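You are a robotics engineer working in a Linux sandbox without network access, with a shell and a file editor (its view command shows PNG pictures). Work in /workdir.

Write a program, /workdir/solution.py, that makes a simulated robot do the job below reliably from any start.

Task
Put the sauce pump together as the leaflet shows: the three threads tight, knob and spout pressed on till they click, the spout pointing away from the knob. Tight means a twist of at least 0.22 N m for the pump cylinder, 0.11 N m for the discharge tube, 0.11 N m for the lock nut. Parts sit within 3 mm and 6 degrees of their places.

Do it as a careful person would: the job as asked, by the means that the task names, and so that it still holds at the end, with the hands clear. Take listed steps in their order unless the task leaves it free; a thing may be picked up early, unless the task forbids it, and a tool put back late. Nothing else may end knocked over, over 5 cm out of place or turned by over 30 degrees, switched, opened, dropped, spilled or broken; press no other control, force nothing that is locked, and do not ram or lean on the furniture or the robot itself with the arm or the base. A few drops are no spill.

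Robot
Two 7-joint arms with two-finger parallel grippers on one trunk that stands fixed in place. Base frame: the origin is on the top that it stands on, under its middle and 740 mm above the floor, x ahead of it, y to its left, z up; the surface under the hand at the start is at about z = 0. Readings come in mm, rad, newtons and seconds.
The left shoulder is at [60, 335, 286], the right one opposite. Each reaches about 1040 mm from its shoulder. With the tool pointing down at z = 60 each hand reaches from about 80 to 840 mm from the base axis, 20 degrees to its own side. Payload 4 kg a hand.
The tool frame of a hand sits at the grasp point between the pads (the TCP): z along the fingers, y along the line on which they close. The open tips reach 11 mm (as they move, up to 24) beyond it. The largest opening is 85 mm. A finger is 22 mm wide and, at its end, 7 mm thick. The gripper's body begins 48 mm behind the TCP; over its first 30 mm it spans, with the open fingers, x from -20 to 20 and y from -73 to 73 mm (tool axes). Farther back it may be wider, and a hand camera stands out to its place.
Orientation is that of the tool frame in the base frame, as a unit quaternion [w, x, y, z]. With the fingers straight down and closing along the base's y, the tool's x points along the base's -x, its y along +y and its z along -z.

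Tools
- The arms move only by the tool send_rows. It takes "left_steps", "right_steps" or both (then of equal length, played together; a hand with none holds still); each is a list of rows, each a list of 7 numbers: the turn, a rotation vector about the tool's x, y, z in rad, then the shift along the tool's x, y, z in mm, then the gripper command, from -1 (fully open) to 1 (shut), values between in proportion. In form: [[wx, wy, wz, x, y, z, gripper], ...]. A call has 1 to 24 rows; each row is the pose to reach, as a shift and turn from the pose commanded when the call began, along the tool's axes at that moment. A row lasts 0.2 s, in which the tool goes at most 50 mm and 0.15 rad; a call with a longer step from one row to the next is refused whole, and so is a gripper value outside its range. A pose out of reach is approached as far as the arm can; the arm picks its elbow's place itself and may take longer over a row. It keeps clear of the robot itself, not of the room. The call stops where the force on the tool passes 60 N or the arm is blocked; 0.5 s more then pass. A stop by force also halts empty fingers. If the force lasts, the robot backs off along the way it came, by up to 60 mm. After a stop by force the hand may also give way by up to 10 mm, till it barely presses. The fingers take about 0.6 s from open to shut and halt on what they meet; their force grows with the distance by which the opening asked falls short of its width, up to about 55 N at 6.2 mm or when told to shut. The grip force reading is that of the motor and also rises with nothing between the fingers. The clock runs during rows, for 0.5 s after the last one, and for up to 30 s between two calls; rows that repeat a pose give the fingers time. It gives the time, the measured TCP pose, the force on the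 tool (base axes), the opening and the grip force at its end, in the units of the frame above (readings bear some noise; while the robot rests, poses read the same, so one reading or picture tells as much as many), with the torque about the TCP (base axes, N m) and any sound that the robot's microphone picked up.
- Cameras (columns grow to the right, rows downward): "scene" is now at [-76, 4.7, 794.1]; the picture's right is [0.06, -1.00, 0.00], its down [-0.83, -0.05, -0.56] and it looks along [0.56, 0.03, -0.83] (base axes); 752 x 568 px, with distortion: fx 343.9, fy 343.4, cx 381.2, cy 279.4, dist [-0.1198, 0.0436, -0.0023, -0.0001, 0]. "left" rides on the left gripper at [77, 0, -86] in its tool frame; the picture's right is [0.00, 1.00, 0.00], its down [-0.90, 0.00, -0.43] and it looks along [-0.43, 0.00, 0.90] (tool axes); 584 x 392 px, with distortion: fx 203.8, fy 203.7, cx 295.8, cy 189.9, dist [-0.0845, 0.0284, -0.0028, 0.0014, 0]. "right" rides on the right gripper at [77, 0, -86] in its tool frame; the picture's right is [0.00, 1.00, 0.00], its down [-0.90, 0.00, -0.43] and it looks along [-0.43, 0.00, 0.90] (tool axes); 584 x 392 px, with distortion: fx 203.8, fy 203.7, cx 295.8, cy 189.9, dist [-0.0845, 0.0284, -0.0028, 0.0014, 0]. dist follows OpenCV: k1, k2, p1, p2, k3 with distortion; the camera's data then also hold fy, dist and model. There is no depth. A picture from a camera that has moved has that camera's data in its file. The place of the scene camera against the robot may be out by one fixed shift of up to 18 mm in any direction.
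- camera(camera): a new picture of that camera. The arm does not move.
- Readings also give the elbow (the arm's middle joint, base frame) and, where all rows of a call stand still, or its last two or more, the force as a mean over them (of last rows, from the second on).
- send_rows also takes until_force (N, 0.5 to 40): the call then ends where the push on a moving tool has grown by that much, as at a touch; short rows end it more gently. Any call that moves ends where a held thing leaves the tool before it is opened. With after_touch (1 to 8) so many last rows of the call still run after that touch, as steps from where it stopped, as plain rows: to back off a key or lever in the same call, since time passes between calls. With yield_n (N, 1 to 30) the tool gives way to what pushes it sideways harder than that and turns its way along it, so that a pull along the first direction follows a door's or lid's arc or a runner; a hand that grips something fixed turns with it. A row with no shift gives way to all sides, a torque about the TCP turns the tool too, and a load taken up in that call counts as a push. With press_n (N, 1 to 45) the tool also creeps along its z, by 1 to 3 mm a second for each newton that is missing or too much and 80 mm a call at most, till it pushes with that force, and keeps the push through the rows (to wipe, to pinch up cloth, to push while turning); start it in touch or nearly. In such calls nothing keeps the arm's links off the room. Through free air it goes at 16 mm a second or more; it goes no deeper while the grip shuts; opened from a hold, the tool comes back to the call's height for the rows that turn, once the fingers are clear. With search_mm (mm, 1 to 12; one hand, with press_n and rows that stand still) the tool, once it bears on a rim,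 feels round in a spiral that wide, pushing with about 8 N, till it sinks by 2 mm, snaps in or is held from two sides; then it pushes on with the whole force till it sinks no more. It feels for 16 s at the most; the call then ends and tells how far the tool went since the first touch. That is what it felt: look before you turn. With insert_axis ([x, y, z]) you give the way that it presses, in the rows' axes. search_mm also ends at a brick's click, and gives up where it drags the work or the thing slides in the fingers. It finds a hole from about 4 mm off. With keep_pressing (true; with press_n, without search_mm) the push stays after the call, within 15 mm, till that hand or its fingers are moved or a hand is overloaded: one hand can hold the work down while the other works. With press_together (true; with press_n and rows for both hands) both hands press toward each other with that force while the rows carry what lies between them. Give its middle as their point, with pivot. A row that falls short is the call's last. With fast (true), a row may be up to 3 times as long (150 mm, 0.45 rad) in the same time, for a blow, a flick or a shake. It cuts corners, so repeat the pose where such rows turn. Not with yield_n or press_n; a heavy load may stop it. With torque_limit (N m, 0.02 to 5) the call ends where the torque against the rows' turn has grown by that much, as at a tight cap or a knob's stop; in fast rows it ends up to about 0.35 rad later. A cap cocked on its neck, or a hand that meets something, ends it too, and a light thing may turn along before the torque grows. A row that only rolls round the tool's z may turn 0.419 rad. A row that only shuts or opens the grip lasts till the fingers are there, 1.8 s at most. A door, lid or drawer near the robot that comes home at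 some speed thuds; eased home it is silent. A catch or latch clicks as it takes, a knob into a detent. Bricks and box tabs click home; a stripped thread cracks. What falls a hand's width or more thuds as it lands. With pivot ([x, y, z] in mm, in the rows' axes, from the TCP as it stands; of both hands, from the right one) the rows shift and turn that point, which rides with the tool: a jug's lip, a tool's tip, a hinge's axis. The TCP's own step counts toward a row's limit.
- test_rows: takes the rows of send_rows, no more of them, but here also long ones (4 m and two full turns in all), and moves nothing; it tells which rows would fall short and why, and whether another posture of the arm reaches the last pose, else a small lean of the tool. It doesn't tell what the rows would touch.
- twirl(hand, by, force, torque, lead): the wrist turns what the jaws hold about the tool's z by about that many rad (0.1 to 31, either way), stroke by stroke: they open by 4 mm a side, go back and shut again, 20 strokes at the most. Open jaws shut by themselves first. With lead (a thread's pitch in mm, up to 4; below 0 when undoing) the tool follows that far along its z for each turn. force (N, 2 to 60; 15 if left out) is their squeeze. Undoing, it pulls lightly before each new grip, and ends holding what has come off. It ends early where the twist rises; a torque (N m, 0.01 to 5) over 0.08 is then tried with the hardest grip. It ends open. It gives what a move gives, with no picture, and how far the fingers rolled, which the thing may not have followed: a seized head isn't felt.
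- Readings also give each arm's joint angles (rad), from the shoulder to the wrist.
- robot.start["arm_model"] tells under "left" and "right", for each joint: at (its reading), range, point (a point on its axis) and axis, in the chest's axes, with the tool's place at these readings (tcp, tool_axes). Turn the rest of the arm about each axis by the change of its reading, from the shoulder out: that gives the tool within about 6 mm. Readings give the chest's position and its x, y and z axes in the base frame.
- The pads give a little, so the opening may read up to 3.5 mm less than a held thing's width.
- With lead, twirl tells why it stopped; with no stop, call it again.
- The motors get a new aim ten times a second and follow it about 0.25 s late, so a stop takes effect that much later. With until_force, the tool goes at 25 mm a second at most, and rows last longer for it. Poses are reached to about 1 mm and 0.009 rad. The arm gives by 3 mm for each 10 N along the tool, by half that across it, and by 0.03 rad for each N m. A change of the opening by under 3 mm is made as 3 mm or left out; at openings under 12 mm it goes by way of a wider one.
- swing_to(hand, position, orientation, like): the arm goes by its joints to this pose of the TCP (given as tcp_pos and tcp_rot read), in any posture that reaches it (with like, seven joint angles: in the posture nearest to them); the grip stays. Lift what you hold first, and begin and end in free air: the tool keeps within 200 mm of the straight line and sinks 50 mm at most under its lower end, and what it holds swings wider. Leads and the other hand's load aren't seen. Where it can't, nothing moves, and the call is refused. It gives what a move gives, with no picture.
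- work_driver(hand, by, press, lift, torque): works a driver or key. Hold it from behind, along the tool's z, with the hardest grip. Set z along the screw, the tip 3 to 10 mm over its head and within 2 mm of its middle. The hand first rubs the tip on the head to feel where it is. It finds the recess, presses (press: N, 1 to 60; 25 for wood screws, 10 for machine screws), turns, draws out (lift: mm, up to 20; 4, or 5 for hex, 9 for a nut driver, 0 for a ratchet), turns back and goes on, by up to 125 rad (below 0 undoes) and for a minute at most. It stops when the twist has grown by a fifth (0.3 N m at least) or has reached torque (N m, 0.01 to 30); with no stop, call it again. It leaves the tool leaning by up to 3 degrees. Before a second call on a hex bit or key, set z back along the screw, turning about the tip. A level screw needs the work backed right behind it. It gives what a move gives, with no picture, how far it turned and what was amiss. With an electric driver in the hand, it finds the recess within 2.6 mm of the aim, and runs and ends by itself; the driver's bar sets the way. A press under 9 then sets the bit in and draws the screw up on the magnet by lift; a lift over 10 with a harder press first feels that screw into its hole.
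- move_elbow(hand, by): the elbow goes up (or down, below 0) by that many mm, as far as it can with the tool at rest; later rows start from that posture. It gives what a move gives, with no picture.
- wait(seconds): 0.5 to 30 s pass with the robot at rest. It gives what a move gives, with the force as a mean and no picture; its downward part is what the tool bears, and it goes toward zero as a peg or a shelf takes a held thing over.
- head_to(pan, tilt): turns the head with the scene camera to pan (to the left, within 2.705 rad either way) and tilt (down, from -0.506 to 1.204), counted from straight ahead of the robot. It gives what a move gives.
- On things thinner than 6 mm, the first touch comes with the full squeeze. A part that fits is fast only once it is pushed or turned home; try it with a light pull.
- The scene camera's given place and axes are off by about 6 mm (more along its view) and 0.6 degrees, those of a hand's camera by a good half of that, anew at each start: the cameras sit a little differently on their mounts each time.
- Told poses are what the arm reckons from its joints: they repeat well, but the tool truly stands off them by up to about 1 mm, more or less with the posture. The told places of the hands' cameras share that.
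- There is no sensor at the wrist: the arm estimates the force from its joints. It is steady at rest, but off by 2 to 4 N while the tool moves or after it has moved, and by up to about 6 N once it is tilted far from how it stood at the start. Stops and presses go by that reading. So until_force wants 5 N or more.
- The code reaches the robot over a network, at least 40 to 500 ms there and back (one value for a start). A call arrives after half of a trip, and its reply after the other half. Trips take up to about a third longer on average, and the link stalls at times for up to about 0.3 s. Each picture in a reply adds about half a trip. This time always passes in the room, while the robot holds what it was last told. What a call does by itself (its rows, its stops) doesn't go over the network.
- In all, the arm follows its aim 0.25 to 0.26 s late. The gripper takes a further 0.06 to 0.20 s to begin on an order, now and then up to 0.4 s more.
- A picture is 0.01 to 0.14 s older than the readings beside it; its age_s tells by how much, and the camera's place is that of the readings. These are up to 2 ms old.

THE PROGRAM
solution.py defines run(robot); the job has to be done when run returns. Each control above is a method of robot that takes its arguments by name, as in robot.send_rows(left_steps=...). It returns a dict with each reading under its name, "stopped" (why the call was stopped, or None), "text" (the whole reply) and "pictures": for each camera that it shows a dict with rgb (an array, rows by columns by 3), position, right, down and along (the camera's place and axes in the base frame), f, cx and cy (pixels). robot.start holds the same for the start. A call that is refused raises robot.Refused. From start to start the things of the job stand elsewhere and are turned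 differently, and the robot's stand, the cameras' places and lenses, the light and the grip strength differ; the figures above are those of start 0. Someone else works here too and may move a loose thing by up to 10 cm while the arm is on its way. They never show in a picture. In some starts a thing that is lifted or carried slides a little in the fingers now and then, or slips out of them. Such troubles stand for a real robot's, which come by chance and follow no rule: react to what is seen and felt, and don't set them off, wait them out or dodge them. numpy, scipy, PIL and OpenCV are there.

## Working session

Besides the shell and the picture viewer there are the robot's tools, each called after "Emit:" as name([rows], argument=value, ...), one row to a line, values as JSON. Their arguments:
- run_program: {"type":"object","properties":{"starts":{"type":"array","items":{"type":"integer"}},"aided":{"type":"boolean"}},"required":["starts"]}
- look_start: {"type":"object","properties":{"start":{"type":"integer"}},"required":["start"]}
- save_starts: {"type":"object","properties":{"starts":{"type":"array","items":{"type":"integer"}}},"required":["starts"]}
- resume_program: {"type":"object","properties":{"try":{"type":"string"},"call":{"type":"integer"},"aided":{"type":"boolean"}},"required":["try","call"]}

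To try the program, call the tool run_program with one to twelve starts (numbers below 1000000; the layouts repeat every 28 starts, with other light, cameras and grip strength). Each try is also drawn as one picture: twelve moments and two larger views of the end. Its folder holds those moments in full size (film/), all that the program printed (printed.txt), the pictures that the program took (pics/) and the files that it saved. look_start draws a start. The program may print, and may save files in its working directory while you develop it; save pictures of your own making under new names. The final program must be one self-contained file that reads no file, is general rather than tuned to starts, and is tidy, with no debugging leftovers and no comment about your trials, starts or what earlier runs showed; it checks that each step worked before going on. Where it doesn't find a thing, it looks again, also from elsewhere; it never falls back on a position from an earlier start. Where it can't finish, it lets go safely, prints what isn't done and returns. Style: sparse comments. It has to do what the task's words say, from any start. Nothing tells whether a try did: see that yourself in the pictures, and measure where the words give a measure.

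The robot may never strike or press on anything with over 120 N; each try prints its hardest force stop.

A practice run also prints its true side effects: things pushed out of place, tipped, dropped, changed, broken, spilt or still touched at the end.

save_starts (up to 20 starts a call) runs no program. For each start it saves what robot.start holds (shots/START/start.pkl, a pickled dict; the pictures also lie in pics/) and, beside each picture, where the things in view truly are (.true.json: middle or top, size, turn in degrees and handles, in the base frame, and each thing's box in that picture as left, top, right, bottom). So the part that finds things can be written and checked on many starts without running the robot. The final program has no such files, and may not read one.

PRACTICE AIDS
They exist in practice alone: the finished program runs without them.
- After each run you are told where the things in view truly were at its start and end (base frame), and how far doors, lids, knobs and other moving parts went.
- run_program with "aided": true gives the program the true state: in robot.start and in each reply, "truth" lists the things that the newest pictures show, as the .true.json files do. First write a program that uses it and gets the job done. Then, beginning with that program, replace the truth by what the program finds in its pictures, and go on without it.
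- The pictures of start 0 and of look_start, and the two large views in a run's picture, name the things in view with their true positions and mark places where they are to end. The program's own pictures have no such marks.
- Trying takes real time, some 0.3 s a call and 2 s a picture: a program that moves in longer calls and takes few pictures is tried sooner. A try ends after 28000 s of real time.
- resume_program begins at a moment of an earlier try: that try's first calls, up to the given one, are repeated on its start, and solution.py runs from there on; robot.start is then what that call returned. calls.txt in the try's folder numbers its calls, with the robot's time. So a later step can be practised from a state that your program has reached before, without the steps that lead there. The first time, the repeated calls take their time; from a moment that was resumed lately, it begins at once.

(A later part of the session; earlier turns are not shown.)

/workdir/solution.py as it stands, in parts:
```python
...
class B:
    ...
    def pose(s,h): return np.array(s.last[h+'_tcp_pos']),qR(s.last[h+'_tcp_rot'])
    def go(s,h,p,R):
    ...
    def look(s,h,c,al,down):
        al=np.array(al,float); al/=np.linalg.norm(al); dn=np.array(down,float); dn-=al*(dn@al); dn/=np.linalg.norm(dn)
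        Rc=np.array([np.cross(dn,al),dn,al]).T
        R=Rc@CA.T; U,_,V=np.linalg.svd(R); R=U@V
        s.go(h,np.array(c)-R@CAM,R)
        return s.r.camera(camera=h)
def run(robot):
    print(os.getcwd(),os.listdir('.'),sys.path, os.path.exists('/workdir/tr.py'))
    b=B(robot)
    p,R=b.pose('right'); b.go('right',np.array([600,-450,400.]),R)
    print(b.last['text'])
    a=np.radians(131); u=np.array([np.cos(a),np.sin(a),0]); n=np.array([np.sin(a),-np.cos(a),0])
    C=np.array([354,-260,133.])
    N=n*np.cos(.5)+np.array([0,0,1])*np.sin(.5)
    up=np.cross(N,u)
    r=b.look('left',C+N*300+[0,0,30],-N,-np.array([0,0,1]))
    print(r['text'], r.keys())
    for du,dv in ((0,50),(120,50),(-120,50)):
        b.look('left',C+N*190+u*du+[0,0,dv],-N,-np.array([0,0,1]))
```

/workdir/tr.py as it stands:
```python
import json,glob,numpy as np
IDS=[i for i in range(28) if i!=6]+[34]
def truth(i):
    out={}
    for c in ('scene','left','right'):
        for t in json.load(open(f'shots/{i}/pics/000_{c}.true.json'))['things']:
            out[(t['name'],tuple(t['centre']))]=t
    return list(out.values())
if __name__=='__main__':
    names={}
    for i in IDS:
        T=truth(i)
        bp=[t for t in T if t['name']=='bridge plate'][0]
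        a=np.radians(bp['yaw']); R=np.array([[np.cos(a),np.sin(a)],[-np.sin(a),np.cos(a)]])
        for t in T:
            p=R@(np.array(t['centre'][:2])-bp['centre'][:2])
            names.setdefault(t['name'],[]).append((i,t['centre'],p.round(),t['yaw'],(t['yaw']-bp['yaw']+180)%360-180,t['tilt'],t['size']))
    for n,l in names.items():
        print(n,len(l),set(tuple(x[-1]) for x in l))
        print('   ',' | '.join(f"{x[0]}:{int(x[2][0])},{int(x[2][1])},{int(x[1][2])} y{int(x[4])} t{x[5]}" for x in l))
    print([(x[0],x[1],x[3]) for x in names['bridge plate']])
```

View /workdir/v/l007.png

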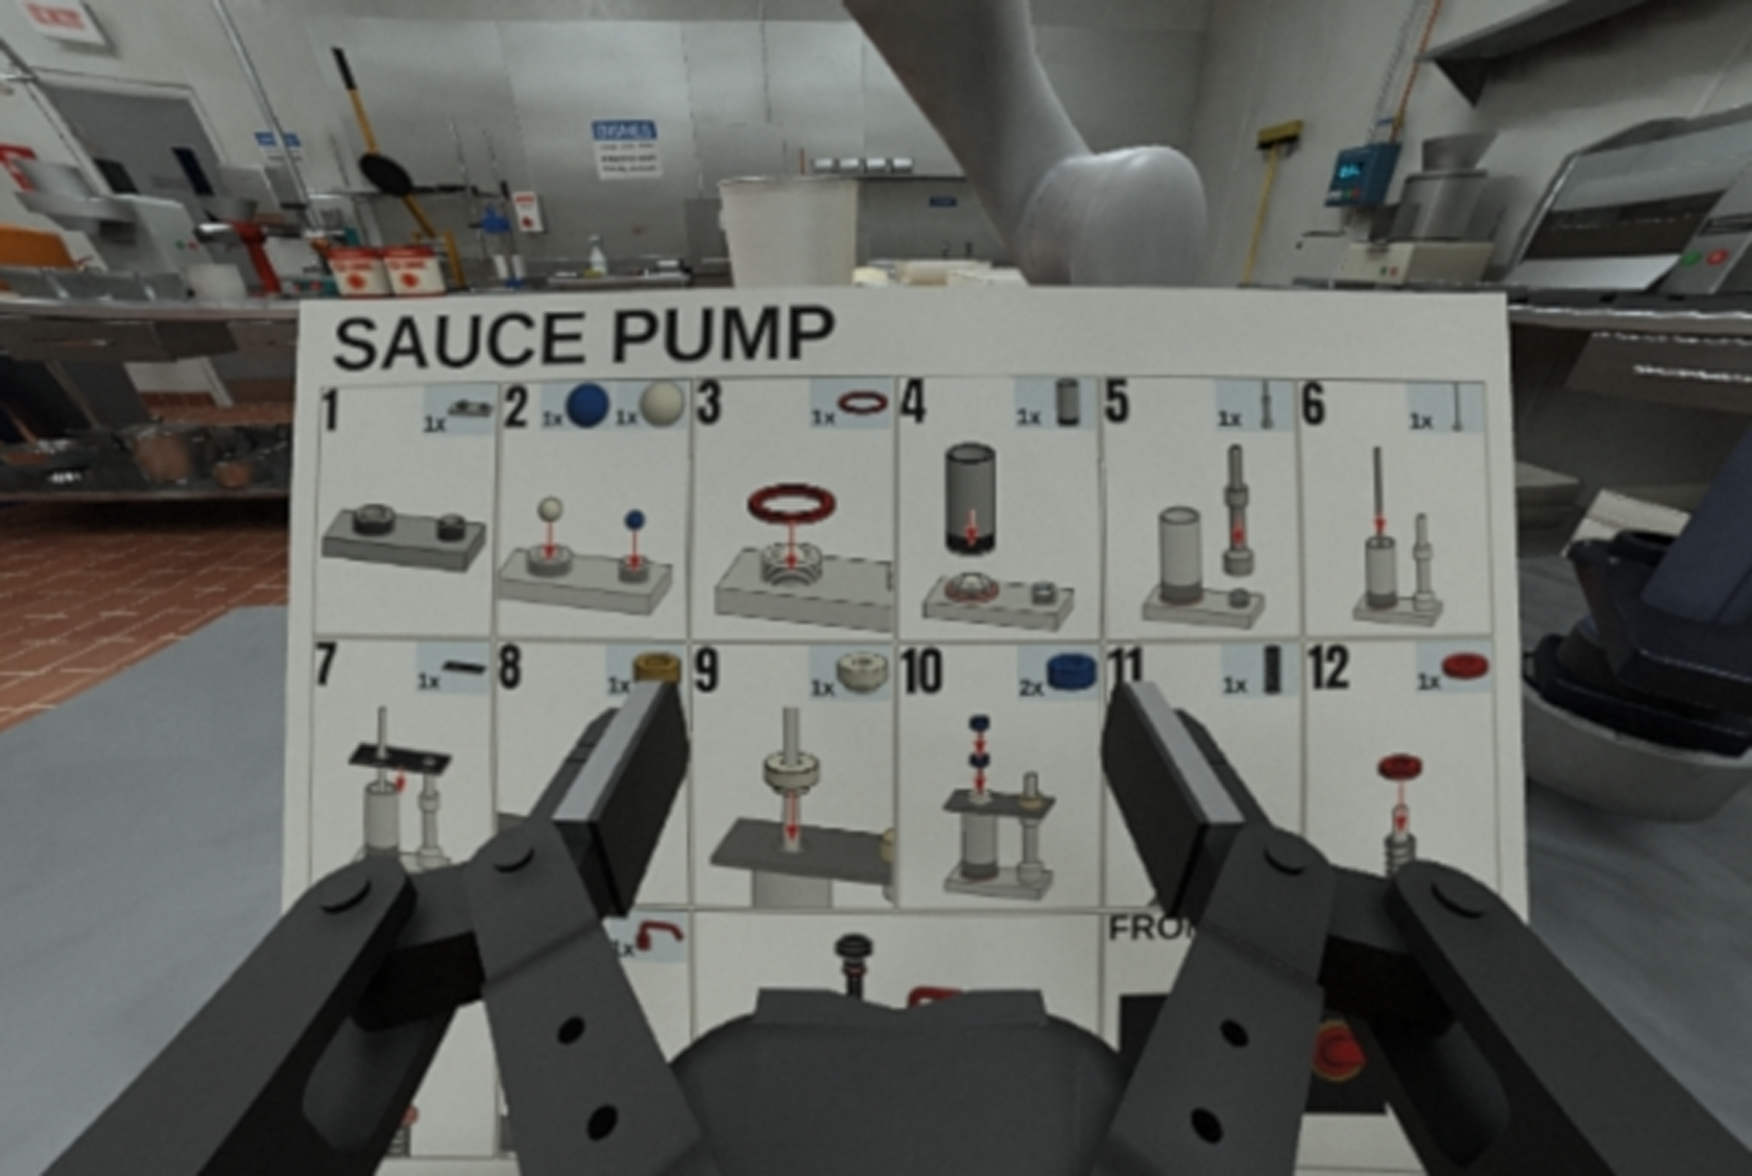

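```bash
cd /workdir; python3 - <<'E'
s=open('solution.py').read()
i=s.index('def run(robot)')
s=s[:i]+'''def run(robot):
    b=B(robot)
    p,R=b.pose('right'); b.go('right',np.array([400,-550,450.]),R)
    a=np.radians(131); u=np.array([np.cos(a),np.sin(a),0]); n=np.array([np.sin(a),-np.cos(a),0])
    C=np.array([354,-260,133.])
    N=n*np.cos(.5)+np.array([0,0,1])*np.sin(.5)
    N2=n*np.cos(.95)+np.array([0,0,1])*np.sin(.95)
    b.look('left',C+N*300+[0,0,30],-N,-np.array([0,0,1]))
    for du,dv in ((0,-10),(90,-10),(-70,-10),(0,-50),(90,-50)):
        b.look('left',C+N*190+u*du+[0,0,dv],-N2,-np.array([0,0,1]))
'''
open('solution.py','w').write(s)
E
```

```text
(no output)
```

Emit:
run_program(starts=[0])

```text
start 0: the program ran to its end; ended at 21 s after 19 calls; force stops 0; side effects: none; picture: runs/004_start0/film.png
truly, at the start (base frame, mm): large valve ball middle [496.0, 169.0, 20.0], turned 116.0 degrees; small valve ball middle [296.0, -35.0, 7.0], turned -10.0 degrees; cylinder seal middle [651.0, -28.0, 23.0], turned 135.0 degrees; plunger middle [651.0, -170.0, 96.0], turned -152.0 degrees; bridge plate middle [435.0, 230.0, 24.0], turned 135.0 degrees; guide bush middle [648.0, 74.0, 20.0], turned 135.0 degrees; gauging collar middle [752.0, -108.0, 22.0], turned 135.0 degrees; gauging collar middle [706.0, -154.0, 22.0], turned 135.0 degrees; return spring middle [538.0, -167.0, 37.0], turned 110.0 degrees; spring washer middle [516.0, 106.0, 24.0], turned 135.0 degrees; pump cylinder middle [588.0, -62.0, 33.0], turned -71.0 degrees; discharge tube middle [624.0, -96.0, 25.0], turned -75.0 degrees; lock nut middle [332.0, 60.0, 18.0], turned -134.0 degrees; pump knob middle [347.0, 165.0, 28.0], turned -57.0 degrees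; pump spout middle [243.0, 91.0, 20.0], turned 24.0 degrees; sauce pump leaflet middle [354.0, -260.0, 133.0], turned 131.0 degrees
truly, at the end (base frame, mm): large valve ball middle [496.0, 169.0, 20.0], turned 116.0 degrees; small valve ball middle [296.0, -35.0, 7.0], turned -10.0 degrees; cylinder seal middle [651.0, -28.0, 23.0], turned 135.0 degrees; plunger middle [651.0, -170.0, 96.0], turned -152.0 degrees; bridge plate middle [435.0, 230.0, 24.0], turned 135.0 degrees; guide bush middle [648.0, 74.0, 20.0], turned 135.0 degrees; gauging collar middle [752.0, -108.0, 22.0], turned 135.0 degrees; gauging collar middle [706.0, -154.0, 22.0], turned 135.0 degrees; return spring middle [538.0, -167.0, 37.0], turned 110.0 degrees; spring washer middle [516.0, 106.0, 24.0], turned 135.0 degrees; pump cylinder middle [588.0, -62.0, 33.0], turned -71.0 degrees; discharge tube middle [624.0, -96.0, 25.0], turned -75.0 degrees; lock nut middle [332.0, 60.0, 18.0], turned -134.0 degrees; pump knob middle [347.0, 165.0, 28.0], turned -57.0 degrees; pump spout middle [243.0, 91.0, 20.0], turned 24.0 degrees; pump body middle [484.0, -10.0, 25.0], turned 135.0 degrees
right 11 None [-0.6  0.3 -0.4] []
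left 12 None [-0.7 -0.2 -1. ] []
left 1 None [1.2 0.4 0.2] []
left 1 None [0.4 0.4 0.7] []
left 4 None [-0.7 -0.1 -0.3] []
left 3 None [-0.3 -0.   0.6] []
left 5 None [-8.3  8.  -0.2] []
left 1 None [-7.5  6.8 -0.3] []
left 1 None [-7.   5.1  0.5] []
left 2 None [-0.3 -0.1 -0.1] []
left 1 None [0.8 1.3 0.6] []
left 1 None [-0.9 -0.4 -0.8] []
left 3 None [ 0.7 -0.   0.3] []
```

```bash
cd /workdir; ls runs/004_start0/pics/*.png; python3 - <<'E'
import cv2,glob,numpy as np
f=sorted(glob.glob('runs/004_start0/pics/*_left.png'))[2:]
ims=[cv2.resize(cv2.imread(x)[30:300,60:520],None,fx=2.2,fy=2.2,interpolation=cv2.INTER_CUBIC) for x in f]
ims.append(ims[0]*0)
cv2.imwrite('v/a.png',np.vstack([np.hstack(ims[j:j+2]) for j in (0,2,4)]))
E
```

```text
runs/004_start0/pics/000_left.png
runs/004_start0/pics/000_right.png
runs/004_start0/pics/000_scene.png
runs/004_start0/pics/006_left.png
runs/004_start0/pics/008_left.png
runs/004_start0/pics/010_left.png
runs/004_start0/pics/015_left.png
runs/004_start0/pics/020_left.png
runs/004_start0/pics/022_left.png
```

View /workdir/v/a.png

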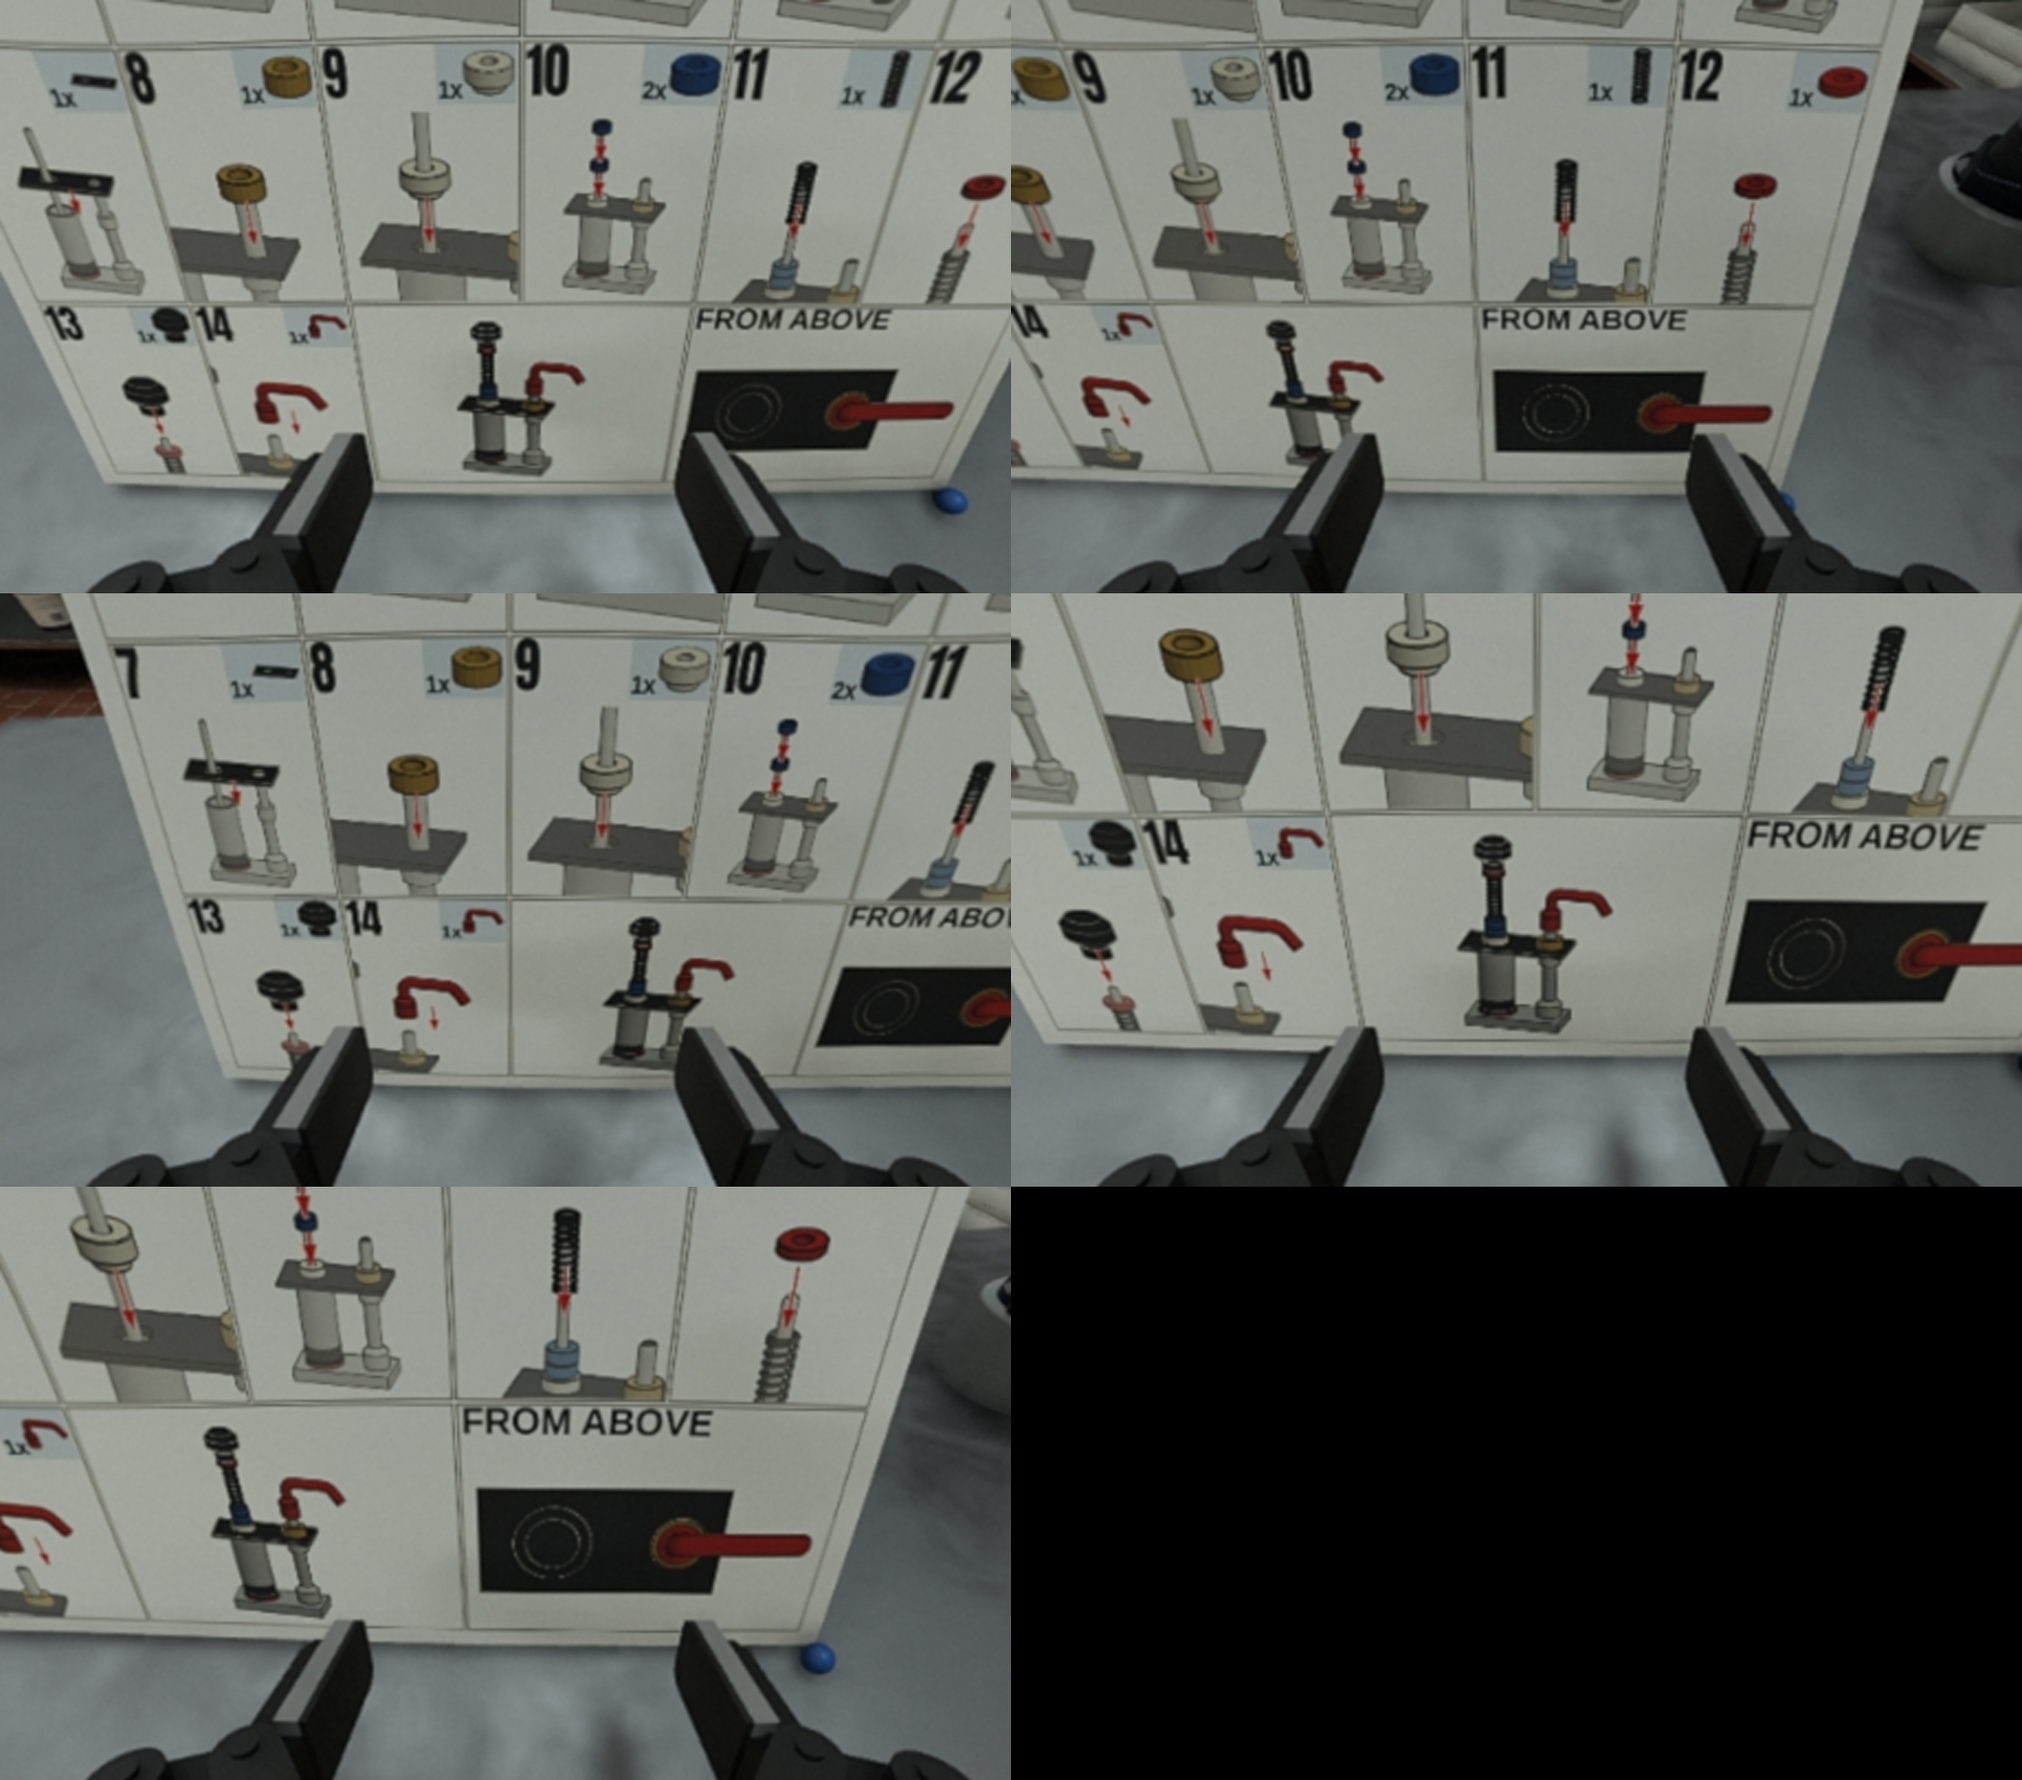

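```bash
mkdir -p /workdir/src /workdir/exp; cd /workdir
cat > src/a_base.py <<'E'
"""Assembles the sauce pump in the order of its leaflet. Units: mm, rad, N."""
import re

import cv2
import numpy as np
from scipy.optimize import least_squares
from scipy.spatial.transform import Rotation

HANDS = ("left", "right")
UP = np.array([0.0, 0.0, 1.0])
EX = np.array([1.0, 0.0, 0.0])
EY = np.array([0.0, 1.0, 0.0])


def unit(v):
    v = np.asarray(v, float)
    return v / np.maximum(np.linalg.norm(v, axis=-1, keepdims=True), 1e-12)


def norm(v):
    return float(np.linalg.norm(v))


def rot(vector):
    return Rotation.from_rotvec(vector).as_matrix()


def rotvec(matrix):
    return Rotation.from_matrix(matrix).as_rotvec()


def heading(angle):
    return np.array([np.cos(angle), np.sin(angle), 0.0])


def angle_between(a, b):
    return float(np.arccos(np.clip(unit(a) @ unit(b), -1, 1)))


def pose(position=(0, 0, 0), axes=None):
    T = np.eye(4)
    T[:3, 3] = position
    if axes is not None:
        T[:3, :3] = axes
    return T


def inverse(T):
    return pose(-T[:3, :3].T @ T[:3, 3], T[:3, :3].T)


def apply(T, points):
    return np.asarray(points, float) @ T[:3, :3].T + T[:3, 3]


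def shifted(T, by):
    return pose(T[:3, 3] + by, T[:3, :3])


def axes_from(z, x=EX):
    """Right-handed axes with the given z, and x as near the given one as can be."""
    z = unit(z)
    if abs(z @ unit(x)) > 0.999:
        x = np.roll(x, 1)
    y = unit(np.cross(z, x))
    return np.column_stack([np.cross(y, z), y, z])


def blend(A, B, share):
    turn = rotvec(A[:3, :3].T @ B[:3, :3])
    return pose(A[:3, 3] + share * (B[:3, 3] - A[:3, 3]), A[:3, :3] @ rot(share * turn))


def gap(A, B):
    return norm(A[:3, 3] - B[:3, 3]), norm(rotvec(A[:3, :3].T @ B[:3, :3]))
E
cat > src/b_kin.py <<'E'
class Kinematics:
    """Forward and inverse kinematics of one arm, for many poses at once."""

    def __init__(self, model, chest):
        self.at = np.array(model["at"])
        self.low, self.high = np.array(model["range"]).T
        self.points = apply(chest, model["point"])
        self.axes = unit(np.array(model["axis"]) @ chest[:3, :3].T)
        tool = np.array(model["tool_axes"]).T
        self.tool = chest @ pose(model["tcp"], axes_from(tool[:, 2], tool[:, 0]))
        self.skew = np.array([np.cross(np.eye(3), a) for a in self.axes])

    def forward(self, q):
        """Tool poses, joint points and joint axes."""
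        n = len(q)
        R, t = np.tile(np.eye(3), (n, 1, 1)), np.zeros((n, 3))
        points, axes = np.empty((n, 7, 3)), np.empty((n, 7, 3))
        for j in range(7):
            points[:, j], axes[:, j] = R @ self.points[j] + t, R @ self.axes[j]
            a, K = (q[:, j] - self.at[j])[:, None, None], self.skew[j]
            R = R @ (np.eye(3) + np.sin(a) * K + (1 - np.cos(a)) * (K @ K))
            t = points[:, j] - R @ self.points[j]
        T = np.tile(np.eye(4), (n, 1, 1))
        T[:, :3, :3], T[:, :3, 3] = R @ self.tool[:3, :3], R @ self.tool[:3, 3] + t
        return T, points, axes

    def margin(self, q):
        return np.minimum(q - self.low, self.high - q).min(axis=-1)

    def solve(self, goals, seeds, rounds=25, settle=0.0):
        """Joint angles near the seeds; with settle the elbow also drifts up and joints off their ends."""
        q = np.array(np.broadcast_to(seeds, (len(goals), 7)))
        for k in range(rounds + 1):
            T, points, axes = self.forward(q)
            miss = np.hstack([(goals[:, :3, 3] - T[:, :3, 3]) / 300,
                              rotvec(goals[:, :3, :3] @ T[:, :3, :3].transpose(0, 2, 1))])
            if k == rounds:
                break
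            J = np.concatenate([np.cross(axes, T[:, None, :3, 3] - points) / 300, axes], 2).transpose(0, 2, 1)
            pinv = J.transpose(0, 2, 1) @ np.linalg.inv(J @ J.transpose(0, 2, 1) + 1e-3 * np.eye(6))
            step = (pinv @ miss[..., None])[..., 0]
            if settle and k < rounds - 4:
                wish = np.clip(self.low + 0.6 - q, 0, 1) - np.clip(q - self.high + 0.6, 0, 1)
                wish[:, :3] += np.cross(axes[:, :3], points[:, None, 3] - points[:, :3])[..., 2] / 600
                wish[:, 2] -= 0.1 * q[:, 2]
                step += settle * (wish - (pinv @ (J @ wish[..., None]))[..., 0])
            step /= np.maximum(1, np.abs(step).max(axis=1, keepdims=True) / 0.5)
            q = np.clip(q + step, self.low, self.high)
        return q, np.linalg.norm(miss, axis=1) < 0.005

    def seeds(self, goals, flip=False):
        """Elbow-up postures with the wrist turned for each goal."""
        wrist = goals[:, :3, 3] - goals[:, :3, 2] * norm(self.tool[:3, 3] - self.points[5])
        upper, fore = norm(self.points[3] - self.points[1]), norm(self.points[5] - self.points[3])
        way = wrist - self.points[1]
        far = np.clip(np.linalg.norm(way, axis=1), 200, upper + fore - 3)
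        q = np.zeros((len(goals), 7))
        q[:, 0] = np.arctan2(way[:, 1], way[:, 0]) * np.sign(self.axes[0, 2])
        q[:, 1] = np.arccos(np.clip(unit(way)[:, 2], -1, 1)) - np.arccos((upper**2 + far**2 - fore**2) / (2 * upper * far))
        q[:, 3] = np.pi - np.arccos((upper**2 + fore**2 - far**2) / (2 * upper * fore))
        z = goals[:, :3, 2]

        def turn(a, b, about):
            return np.arctan2((np.cross(a, b) * about).sum(1), (a * b).sum(1))

        T, _, axes = self.forward(q)
        q[:, 4] = turn(axes[:, 5], unit(np.cross(T[:, :3, 2], z)) * (-1 if flip else 1), axes[:, 4])
        T, _, axes = self.forward(q)
        q[:, 5] = turn(T[:, :3, 2], z, axes[:, 5])
        T, _, axes = self.forward(q)
        q[:, 6] = turn(T[:, :3, 0], goals[:, :3, 0], axes[:, 6])
        return np.clip(q, self.low, self.high)

    def postures(self, goals):
        """For each of the two wrist branches: joint angles, and whether they reach the goals."""
        return [self.solve(goals, self.seeds(goals, flip), 22, 0.5) for flip in (False, True)]
E
cat > build.py <<'E'
import sys,glob
parts=[open(f).read().rstrip('\n') for f in sorted(glob.glob('/workdir/src/*.py'))]
args=sys.argv[1:]
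open('/workdir/lib.py','w').write('\n\n\n'.join(parts)+'\n')
parts+=[open(f).read().rstrip('\n') for f in args]
open('/workdir/solution.py','w').write('\n\n\n'.join(parts)+'\n')
E
python3 build.py; cat > t1.py <<'E'
from lib import *
import pickle,time
s=pickle.load(open('shots/0/start.pkl','rb'))
chest=pose(s['chest position'],np.array(s['chest axes']).T)
for h in HANDS:
    K=Kinematics(s['arm_model'][h],chest)
    print(K.forward(np.zeros((1,7)))[1].round(1), K.forward(np.zeros((1,7)))[2].round(2), K.forward(np.zeros((1,7)))[0].round(2))
    G=np.array([pose((484,-10,100),axes_from(-UP+t*heading(a),heading(y))) for t in (0,1) for a in (0,2,4) for y in np.arange(0,6.28,1.57)])
    t=time.time(); P=K.postures(G); print(time.time()-t)
    for q,ok in P: print(ok.astype(int),K.margin(q).round(1))
    print(P[0][0][:8].round(2))
E
python3 t1.py
```

```text
[[[  59.8  330.   157.5]
  [  59.7  335.4  285.8]
  [  59.8  341.8  496.2]
  [  59.8  335.4  706.6]
  [  59.8  329.   915. ]
  [  59.7  328.9 1020.9]
  [  59.7  328.7 1188.4]]] [[[ 0.  0. -1.]
  [-0.  1.  0.]
  [-0.  0.  1.]
  [-0.  1. -0.]
  [-0.  0.  1.]
  [-0.  1. -0.]
  [-0.  0.  1.]]] [[[-1.00000e+00  0.00000e+00 -0.00000e+00  5.97000e+01]
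  [-0.00000e+00 -1.00000e+00  0.00000e+00  3.28790e+02]
  [-0.00000e+00  0.00000e+00  1.00000e+00  1.33039e+03]
  [ 0.00000e+00  0.00000e+00  0.00000e+00  1.00000e+00]]]
0.02277541160583496
[1 1 1 1 1 1 1 1 1 1 1 1 1 1 1 1 0 0 0 0 1 1 1 1] [1.1 0.8 0.6 1.1 1.1 0.8 0.6 1.1 1.1 0.8 0.6 1.1 0.5 0.5 0.5 0.5 0.  0.
 0.  0.  0.7 0.7 0.2 0.7]
[1 1 1 1 1 1 1 1 1 1 1 1 1 1 1 1 0 0 0 0 1 1 1 1] [0.3 0.4 0.4 0.4 0.3 0.4 0.4 0.4 0.3 0.4 0.4 0.4 0.5 0.5 0.5 0.5 0.  0.
 0.  0.  0.2 0.7 0.7 0.7]
[[ 0.68  0.75  0.02  1.44 -0.01  0.95 -0.66]
 [ 0.68  0.75  0.02  1.44 -0.01  0.95 -2.23]
 [ 0.67  0.75 -0.    1.44  0.    0.95  2.47]
 [ 0.68  0.75  0.02  1.44 -0.01  0.95  0.91]
 [ 0.68  0.75  0.02  1.44 -0.01  0.95 -0.66]
 [ 0.68  0.75  0.02  1.44 -0.01  0.95 -2.23]
 [ 0.67  0.75 -0.    1.44  0.    0.95  2.47]
 [ 0.68  0.75  0.02  1.44 -0.01  0.95  0.91]]
[[[  60.  -330.   157.5]
  [  60.1 -335.3  285.8]
  [  60.  -341.8  496.2]
  [  60.1 -335.4  706.6]
  [  60.  -329.   915.1]
  [  60.  -328.9 1020.9]
  [  60.  -328.7 1188.3]]] [[[ 0.  0.  1.]
  [-0.  1.  0.]
  [-0.  0. -1.]
  [-0.  1.  0.]
  [ 0.  0. -1.]
  [-0.  1.  0.]
  [ 0. -0. -1.]]] [[[-1.00000e+00  0.00000e+00 -0.00000e+00  6.00200e+01]
  [-0.00000e+00 -1.00000e+00  0.00000e+00 -3.28630e+02]
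  [-0.00000e+00  0.00000e+00  1.00000e+00  1.33042e+03]
  [ 0.00000e+00  0.00000e+00  0.00000e+00  1.00000e+00]]]
0.021116018295288086
[1 1 1 1 1 1 1 1 1 1 1 1 1 1 1 1 1 1 1 1 0 0 0 0] [1.  1.  0.6 0.8 1.  1.  0.6 0.8 1.  1.  0.6 0.8 0.4 0.4 0.4 0.4 0.9 0.9
 0.4 0.9 0.  0.  0.  0. ]
[1 1 1 1 1 1 1 1 1 1 1 1 1 1 1 1 1 1 1 1 0 0 0 0] [0.4 0.3 0.4 0.4 0.4 0.3 0.4 0.4 0.4 0.3 0.4 0.4 0.4 0.4 0.4 0.4 0.4 0.8
 0.8 0.8 0.  0.  0.  0. ]
[[ 0.65  0.73  0.02  1.49 -0.01  0.92 -0.63]
 [ 0.65  0.73  0.02  1.49 -0.01  0.92  0.94]
 [ 0.63  0.73 -0.03  1.49  0.02  0.92  2.48]
 [ 0.65  0.73  0.02  1.49 -0.01  0.92 -2.21]
 [ 0.65  0.73  0.02  1.49 -0.01  0.92 -0.63]
 [ 0.65  0.73  0.02  1.49 -0.01  0.92  0.94]
 [ 0.63  0.73 -0.03  1.49  0.02  0.92  2.48]
 [ 0.65  0.73  0.02  1.49 -0.01  0.92 -2.21]]
```

Emit:
save_starts(starts=[28,29,56,62])

```text
shots/28: start.pkl, pics/000_scene.true.json, pics/000_right.true.json, pics/000_left.true.json
shots/29: start.pkl, pics/000_scene.true.json, pics/000_right.true.json, pics/000_left.true.json
shots/56: start.pkl, pics/000_scene.true.json, pics/000_right.true.json, pics/000_left.true.json
start 62: the simulator could not run this start; take another
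```

```bash
cd /workdir; python3 - <<'E'
from tr import *
import pickle
for i in (0,28,56,1,29):
    s=pickle.load(open(f'shots/{i}/start.pkl','rb'))
    print(i,s['left_tcp_pos'],s['right_tcp_pos'],s['head pan, tilt'],s['chest position'],[(t['name'][:9],t['centre']) for t in truth(i)][:6])
for i in IDS:
    s=pickle.load(open(f'shots/{i}/start.pkl','rb'))
    p=s['pictures']
    print(i,s['left_tcp_pos'],s['right_tcp_pos'],s['left_tcp_rot'],s['chest position'],p['left']['rgb'].shape,p['left']['f'],p['right']['f'],p['left']['dist'][:2],p['scene']['rgb'].shape,p['scene']['f'],p['scene']['position'])
E
```

```text
0 [436.2, 144.1, 305.3] [503.6, -205.8, 250.9] [0.056, 0.981] [-0.1, 0.0, 285.8] [('large val', [496.0, 169.0, 20.0]), ('small val', [296.0, -35.0, 7.0]), ('cylinder ', [651.0, -28.0, 23.0]), ('plunger', [651.0, -170.0, 96.0]), ('bridge pl', [435.0, 230.0, 24.0]), ('guide bus', [648.0, 74.0, 20.0])]
28 [431.9, 158.4, 258.7] [500.3, -211.8, 265.4] [-0.037, 0.89] [0.1, 0.1, 285.9] [('large val', [496.0, 169.0, 20.0]), ('small val', [296.0, -35.0, 7.0]), ('cylinder ', [651.0, -28.0, 23.0]), ('plunger', [651.0, -170.0, 96.0]), ('bridge pl', [435.0, 230.0, 24.0]), ('guide bus', [648.0, 74.0, 20.0])]
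56 [484.0, 246.8, 338.1] [481.3, -252.2, 257.8] [0.042, 0.974] [0.0, 0.1, 285.8] [('large val', [496.0, 169.0, 20.0]), ('small val', [296.0, -35.0, 7.0]), ('cylinder ', [651.0, -28.0, 23.0]), ('plunger', [651.0, -170.0, 96.0]), ('bridge pl', [435.0, 230.0, 24.0]), ('guide bus', [648.0, 74.0, 20.0])]
1 [431.4, 158.6, 311.4] [435.5, -149.5, 285.0] [0.126, 0.902] [-0.1, 0.0, 285.6] [('large val', [807.0, -57.0, 8.0]), ('small val', [480.0, 141.0, 19.0]), ('cylinder ', [651.0, -28.0, 23.0]), ('plunger', [481.0, -112.0, 96.0]), ('bridge pl', [435.0, 230.0, 24.0]), ('guide bus', [726.0, -27.0, 20.0])]
29 [503.3, 204.8, 274.6] [416.1, -197.3, 353.7] [0.094, 0.988] [0.0, 0.0, 285.8] [('large val', [807.0, -57.0, 8.0]), ('small val', [480.0, 141.0, 19.0]), ('cylinder ', [651.0, -28.0, 23.0]), ('plunger', [481.0, -112.0, 96.0]), ('bridge pl', [435.0, 230.0, 24.0]), ('guide bus', [726.0, -27.0, 20.0])]
0 [436.2, 144.1, 305.3] [503.6, -205.8, 250.9] [0.0, 0.0, 1.0, 0.0] [-0.1, 0.0, 285.8] (392, 584, 3) 203.8 203.8 [-0.0845  0.0284] (568, 752, 3) 343.9 [-76.    4.7 794.1]
1 [431.4, 158.6, 311.4] [435.5, -149.5, 285.0] [0.001, 0.0, 1.0, 0.0] [-0.1, 0.0, 285.6] (392, 584, 3) 203.8 203.8 [-0.0845  0.0284] (568, 752, 3) 377.9 [-70.5  11.3 801. ]
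2 [428.6, 166.7, 289.7] [502.5, -207.3, 272.3] [0.0, -0.001, 1.0, 0.0] [-0.2, 0.1, 285.8] (392, 584, 3) 203.8 203.8 [-0.0845  0.0284] (568, 752, 3) 411.8 [-69.6  -5.4 801.5]
3 [492.4, 228.1, 309.5] [439.9, -134.1, 273.1] [0.0, 0.001, 1.0, 0.001] [0.0, -0.1, 285.7] (392, 584, 3) 203.8 203.8 [-0.0845  0.0284] (568, 752, 3) 332.1 [-79.5  27.1 794.9]
4 [466.3, 278.7, 282.4] [430.9, -160.2, 339.6] [0.0, 0.0, 1.0, 0.0] [-0.1, -0.2, 285.8] (392, 584, 3) 203.8 203.8 [-0.0845  0.0284] (568, 752, 3) 421.5 [-79.6 -10.5 791. ]
5 [490.1, 234.6, 287.1] [433.5, -153.9, 262.2] [0.0, 0.0, 1.0, 0.0] [-0.0, 0.0, 285.9] (392, 584, 3) 203.8 203.8 [-0.0845  0.0284] (568, 752, 3) 339.2 [-75.1  15.1 796.4]
7 [434.9, 149.8, 308.5] [470.5, -272.8, 317.3] [0.0, -0.001, 1.0, 0.0] [-0.0, 0.1, 285.7] (392, 584, 3) 203.8 203.8 [-0.0845  0.0284] (568, 752, 3) 400.9 [-71.6   5.  798.9]
8 [418.8, 189.9, 324.1] [486.6, -241.9, 277.1] [0.001, -0.001, 1.0, 0.0] [-0.0, -0.0, 285.8] (392, 584, 3) 203.8 203.8 [-0.0845  0.0284] (568, 752, 3) 370.6 [-7.280e+01 -1.000e-01  7.975e+02]
9 [539.2, 68.1, 344.3] [465.0, -281.9, 301.8] [0.0, -0.001, 1.0, 0.0] [-0.0, 0.1, 285.9] (392, 584, 3) 203.8 203.8 [-0.0845  0.0284] (568, 752, 3) 359.3 [-60.8 -16.5 815.8]
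10 [407.6, 213.5, 356.7] [423.1, -179.9, 263.9] [0.0, 0.0, 1.0, 0.0] [0.1, 0.0, 285.8] (392, 584, 3) 203.8 203.8 [-0.0845  0.0284] (568, 752, 3) 425.3 [-82.3  27.  792.2]
11 [419.6, 187.6, 289.5] [549.7, -343.2, 254.1] [0.0, 0.0, 1.0, 0.0] [0.0, 0.1, 285.7] (392, 584, 3) 203.8 203.8 [-0.0845  0.0284] (568, 752, 3) 348.3 [-73.7   3.4 796.5]
12 [447.6, 105.7, 260.6] [473.5, -267.9, 274.2] [0.0, -0.001, 1.0, 0.0] [0.1, 0.2, 286.0] (392, 584, 3) 203.8 203.8 [-0.0845  0.0284] (568, 752, 3) 412.4 [-77.  -23.7 796.5]
13 [437.0, 142.5, 306.6] [426.5, -173.2, 308.0] [0.0, 0.0, 1.0, 0.0] [0.1, 0.0, 285.8] (392, 584, 3) 203.8 203.8 [-0.0845  0.0284] (568, 752, 3) 427.4 [-78.2  -7.8 792.2]
14 [432.3, 158.9, 324.0] [484.0, -248.1, 320.2] [0.0, -0.001, 1.0, 0.001] [-0.2, 0.0, 285.9] (392, 584, 3) 203.8 203.8 [-0.0845  0.0284] (568, 752, 3) 392.9 [-72.9   5.5 797.5]
15 [453.0, 78.2, 323.8] [489.8, -235.8, 317.2] [0.0, 0.0, 1.0, 0.0] [0.1, 0.2, 285.9] (392, 584, 3) 203.8 203.8 [-0.0845  0.0284] (568, 752, 3) 388.6 [-82.1  -1.6 788.1]
16 [430.9, 161.8, 356.1] [421.4, -183.1, 323.2] [0.0, -0.001, 1.0, 0.0] [-0.0, -0.0, 285.8] (392, 584, 3) 203.8 203.8 [-0.0845  0.0284] (568, 752, 3) 378.8 [-70.8   5.2 799.9]
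17 [463.3, 284.5, 339.1] [431.6, -626.1, 338.1] [0.0, -0.001, 1.0, 0.0] [0.2, -0.0, 285.7] (392, 584, 3) 203.8 203.8 [-0.0845  0.0284] (568, 752, 3) 322.6 [-65.1  15.5 808.9]
18 [489.7, 237.1, 293.9] [436.7, -143.6, 318.9] [0.001, -0.001, 1.0, -0.001] [-0.1, 0.0, 285.8] (392, 584, 3) 203.8 203.8 [-0.0845  0.0284] (568, 752, 3) 346.6 [-75.3   4.4 794.9]
19 [433.8, 154.2, 335.8] [486.3, -243.1, 299.7] [0.001, -0.001, 1.0, -0.001] [0.1, 0.0, 285.8] (392, 584, 3) 203.8 203.8 [-0.0845  0.0284] (568, 752, 3) 344.3 [-71.6   7.5 799.2]
20 [409.9, 209.1, 355.6] [437.3, -142.3, 294.1] [0.0, -0.001, 1.0, 0.0] [0.2, -0.0, 285.8] (392, 584, 3) 203.8 203.8 [-0.0845  0.0284] (568, 752, 3) 372.6 [-84.5   8.1 786.3]
21 [445.6, 113.6, 298.2] [474.5, -264.8, 348.9] [0.0, 0.0, 1.0, 0.0] [-0.1, -0.0, 285.9] (392, 584, 3) 203.8 203.8 [-0.0845  0.0284] (568, 752, 3) 386.1 [-89.8 -13.9 782.8]
22 [442.8, 121.9, 294.9] [487.6, -239.6, 287.8] [0.0, 0.0, 1.0, 0.0] [0.1, -0.0, 285.9] (392, 584, 3) 203.8 203.8 [-0.0845  0.0284] (568, 752, 3) 332.9 [-78.1   0.9 791.9]
23 [433.9, 151.6, 307.5] [482.8, -249.6, 261.0] [0.0, 0.0, 1.0, 0.0] [0.1, -0.2, 285.7] (392, 584, 3) 203.8 203.8 [-0.0845  0.0284] (568, 752, 3) 382.8 [-65.  -19.6 810.2]
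24 [487.9, 240.1, 292.5] [431.4, -159.1, 306.2] [0.001, -0.001, 1.0, 0.001] [-0.1, 0.1, 285.7] (392, 584, 3) 203.8 203.8 [-0.0845  0.0284] (568, 752, 3) 375.5 [-74.7   5.7 795.7]
25 [414.4, 199.2, 345.6] [415.7, -197.0, 360.4] [0.0, 0.0, 1.0, 0.0] [-0.1, -0.0, 285.7] (392, 584, 3) 203.8 203.8 [-0.0845  0.0284] (568, 752, 3) 322.2 [-69.3   4.4 801.7]
26 [431.9, 157.5, 257.8] [555.3, -364.1, 257.7] [0.0, 0.001, 1.0, 0.0] [0.1, 0.1, 285.9] (392, 584, 3) 203.8 203.8 [-0.0845  0.0284] (568, 752, 3) 375.2 [-7.42e+01 -4.00e-01  7.96e+02]
27 [532.1, 231.0, 263.3] [437.5, -141.2, 264.9] [0.001, -0.002, 1.0, 0.001] [-0.1, -0.2, 285.8] (392, 584, 3) 203.8 203.8 [-0.0845  0.0284] (568, 752, 3) 361.9 [-77.9   4.4 792.1]
34 [448.8, 99.4, 260.9] [394.1, -237.1, 340.7] [0.0, 0.0, 1.0, 0.0] [-0.2, -0.1, 285.7] (392, 584, 3) 203.8 203.8 [-0.0845  0.0284] (568, 752, 3) 363.2 [-75.5 -10.6 795.2]
```

```bash
cd /workdir; cat > exp/explore_lib.py <<'E'
import pickle
CAM_AT=np.array([77,0,-86.])
CAM_AX=axes_from([-.4314,0,.9022],[0,1,0])
class X:
    def __init__(s,r):
        s.r=r; s.last=r.start; s.g={'left':-1,'right':-1}; s.shots=[]
        chest=pose(r.start['chest position'],np.array(r.start['chest axes']).T)
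        s.K={h:Kinematics(r.start['arm_model'][h],chest) for h in HANDS}
    def T(s,h):
        q=s.last[h+'_tcp_rot']; return pose(s.last[h+'_tcp_pos'],Rotation.from_quat([*q[1:],q[0]]).as_matrix())
    def go(s,h,G,step=40,**kw):
        T=s.T(h); D=inverse(T)@G; d=D[:3,3]; w=rotvec(D[:3,:3])
        n=int(max(1,np.ceil(norm(d)/step),np.ceil(norm(w)/.14)))
        rows=[[*map(float,w*k/n),*map(float,d*k/n),s.g[h]] for k in range(1,min(n,24)+1)]
        s.last=s.r.send_rows(**{h+'_steps':rows},**kw)
        if s.last['stopped'] or gap(s.T(h),G)[0]>3: print('go',h,s.last['stopped'],np.round(s.T(h)[:3,3]-G[:3,3],1))
    def grip(s,h,g):
        s.g[h]=g; s.last=s.r.send_rows(**{h+'_steps':[[0,0,0,0,0,0,g]]})
    def swing(s,h,G):
        P=s.K[h].postures(G[None]); q0=np.array(s.last[h+'_joint angles'])
        c=[(k*2+norm(q[0]-q0)*.2,q[0]) for k,(q,ok) in enumerate(P) if ok[0]]
        if not c: print('no ik'); return False
        q=min(c,key=lambda x:x[0])[1]
        qq=Rotation.from_matrix(G[:3,:3]).as_quat()
        try: s.last=s.r.swing_to(hand=h,position=[float(x) for x in G[:3,3]],orientation=[float(qq[k]) for k in (3,0,1,2)],like=[float(x) for x in q])
        except s.r.Refused as e: print('refused',e); return False
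        print('swing',h,s.last['stopped'],np.round(gap(s.T(h),G),3),np.round(s.last[h+'_joint angles']-q,2),s.last['clock'])
        return True
    def pic(s,h,tag=''):
        r=s.r.camera(camera=h); p=dict(r['pictures'][h]); p['tag']=tag; p['hand']=h
        for a in HANDS: p[a]=s.T(a); p[a+'_w']=s.last[a+'_grip_width']
        s.shots.append(p); return p
    def viewpose(s,c,al,down):
        al=unit(al); Rc=axes_from(al,np.cross(down,al)); R=Rc@CAM_AX.T
        return pose(np.array(c)-R@CAM_AT,R)
    def save(s): pickle.dump(s.shots,open('shots.pkl','wb'))
E
cat > exp/e1.py <<'E'
def run(robot):
    x=X(robot)
    R0=pose((520,-60,420),axes_from(-UP,-EX))
    x.go('left',shifted(x.T('left'),[0,200,50]))
    x.go('right',R0)
    x.swing('left',x.viewpose((520,260,500),(0,-1,0),-UP))
    x.pic('left','side open')
    x.grip('right',0.35); x.pic('left','side 28')
    x.grip('right',-1)
    for a in (90,180,-90):
        x.swing('right',pose((520,-60,420),axes_from(-UP,-heading(np.radians(a)))))
        x.pic('left',f'{a} open')
        if a==90:
            for g in (0,0.35,0.7,1):
                x.grip('right',g); x.pic('left',f'{a} {g}'); print(g,x.last['right_grip_width'],x.last['right_gripper_force'],x.last['clock'])
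            x.grip('right',-1)
    x.go('left',x.viewpose((520,130,450),(0,-1,0),-UP))
    for g in (-1,0,0.35,0.7,1):
        x.grip('right',g); x.pic('left',f'near {g}')
    x.save()
E
python3 build.py exp/explore_lib.py exp/e1.py
```

```text
(no output)
```

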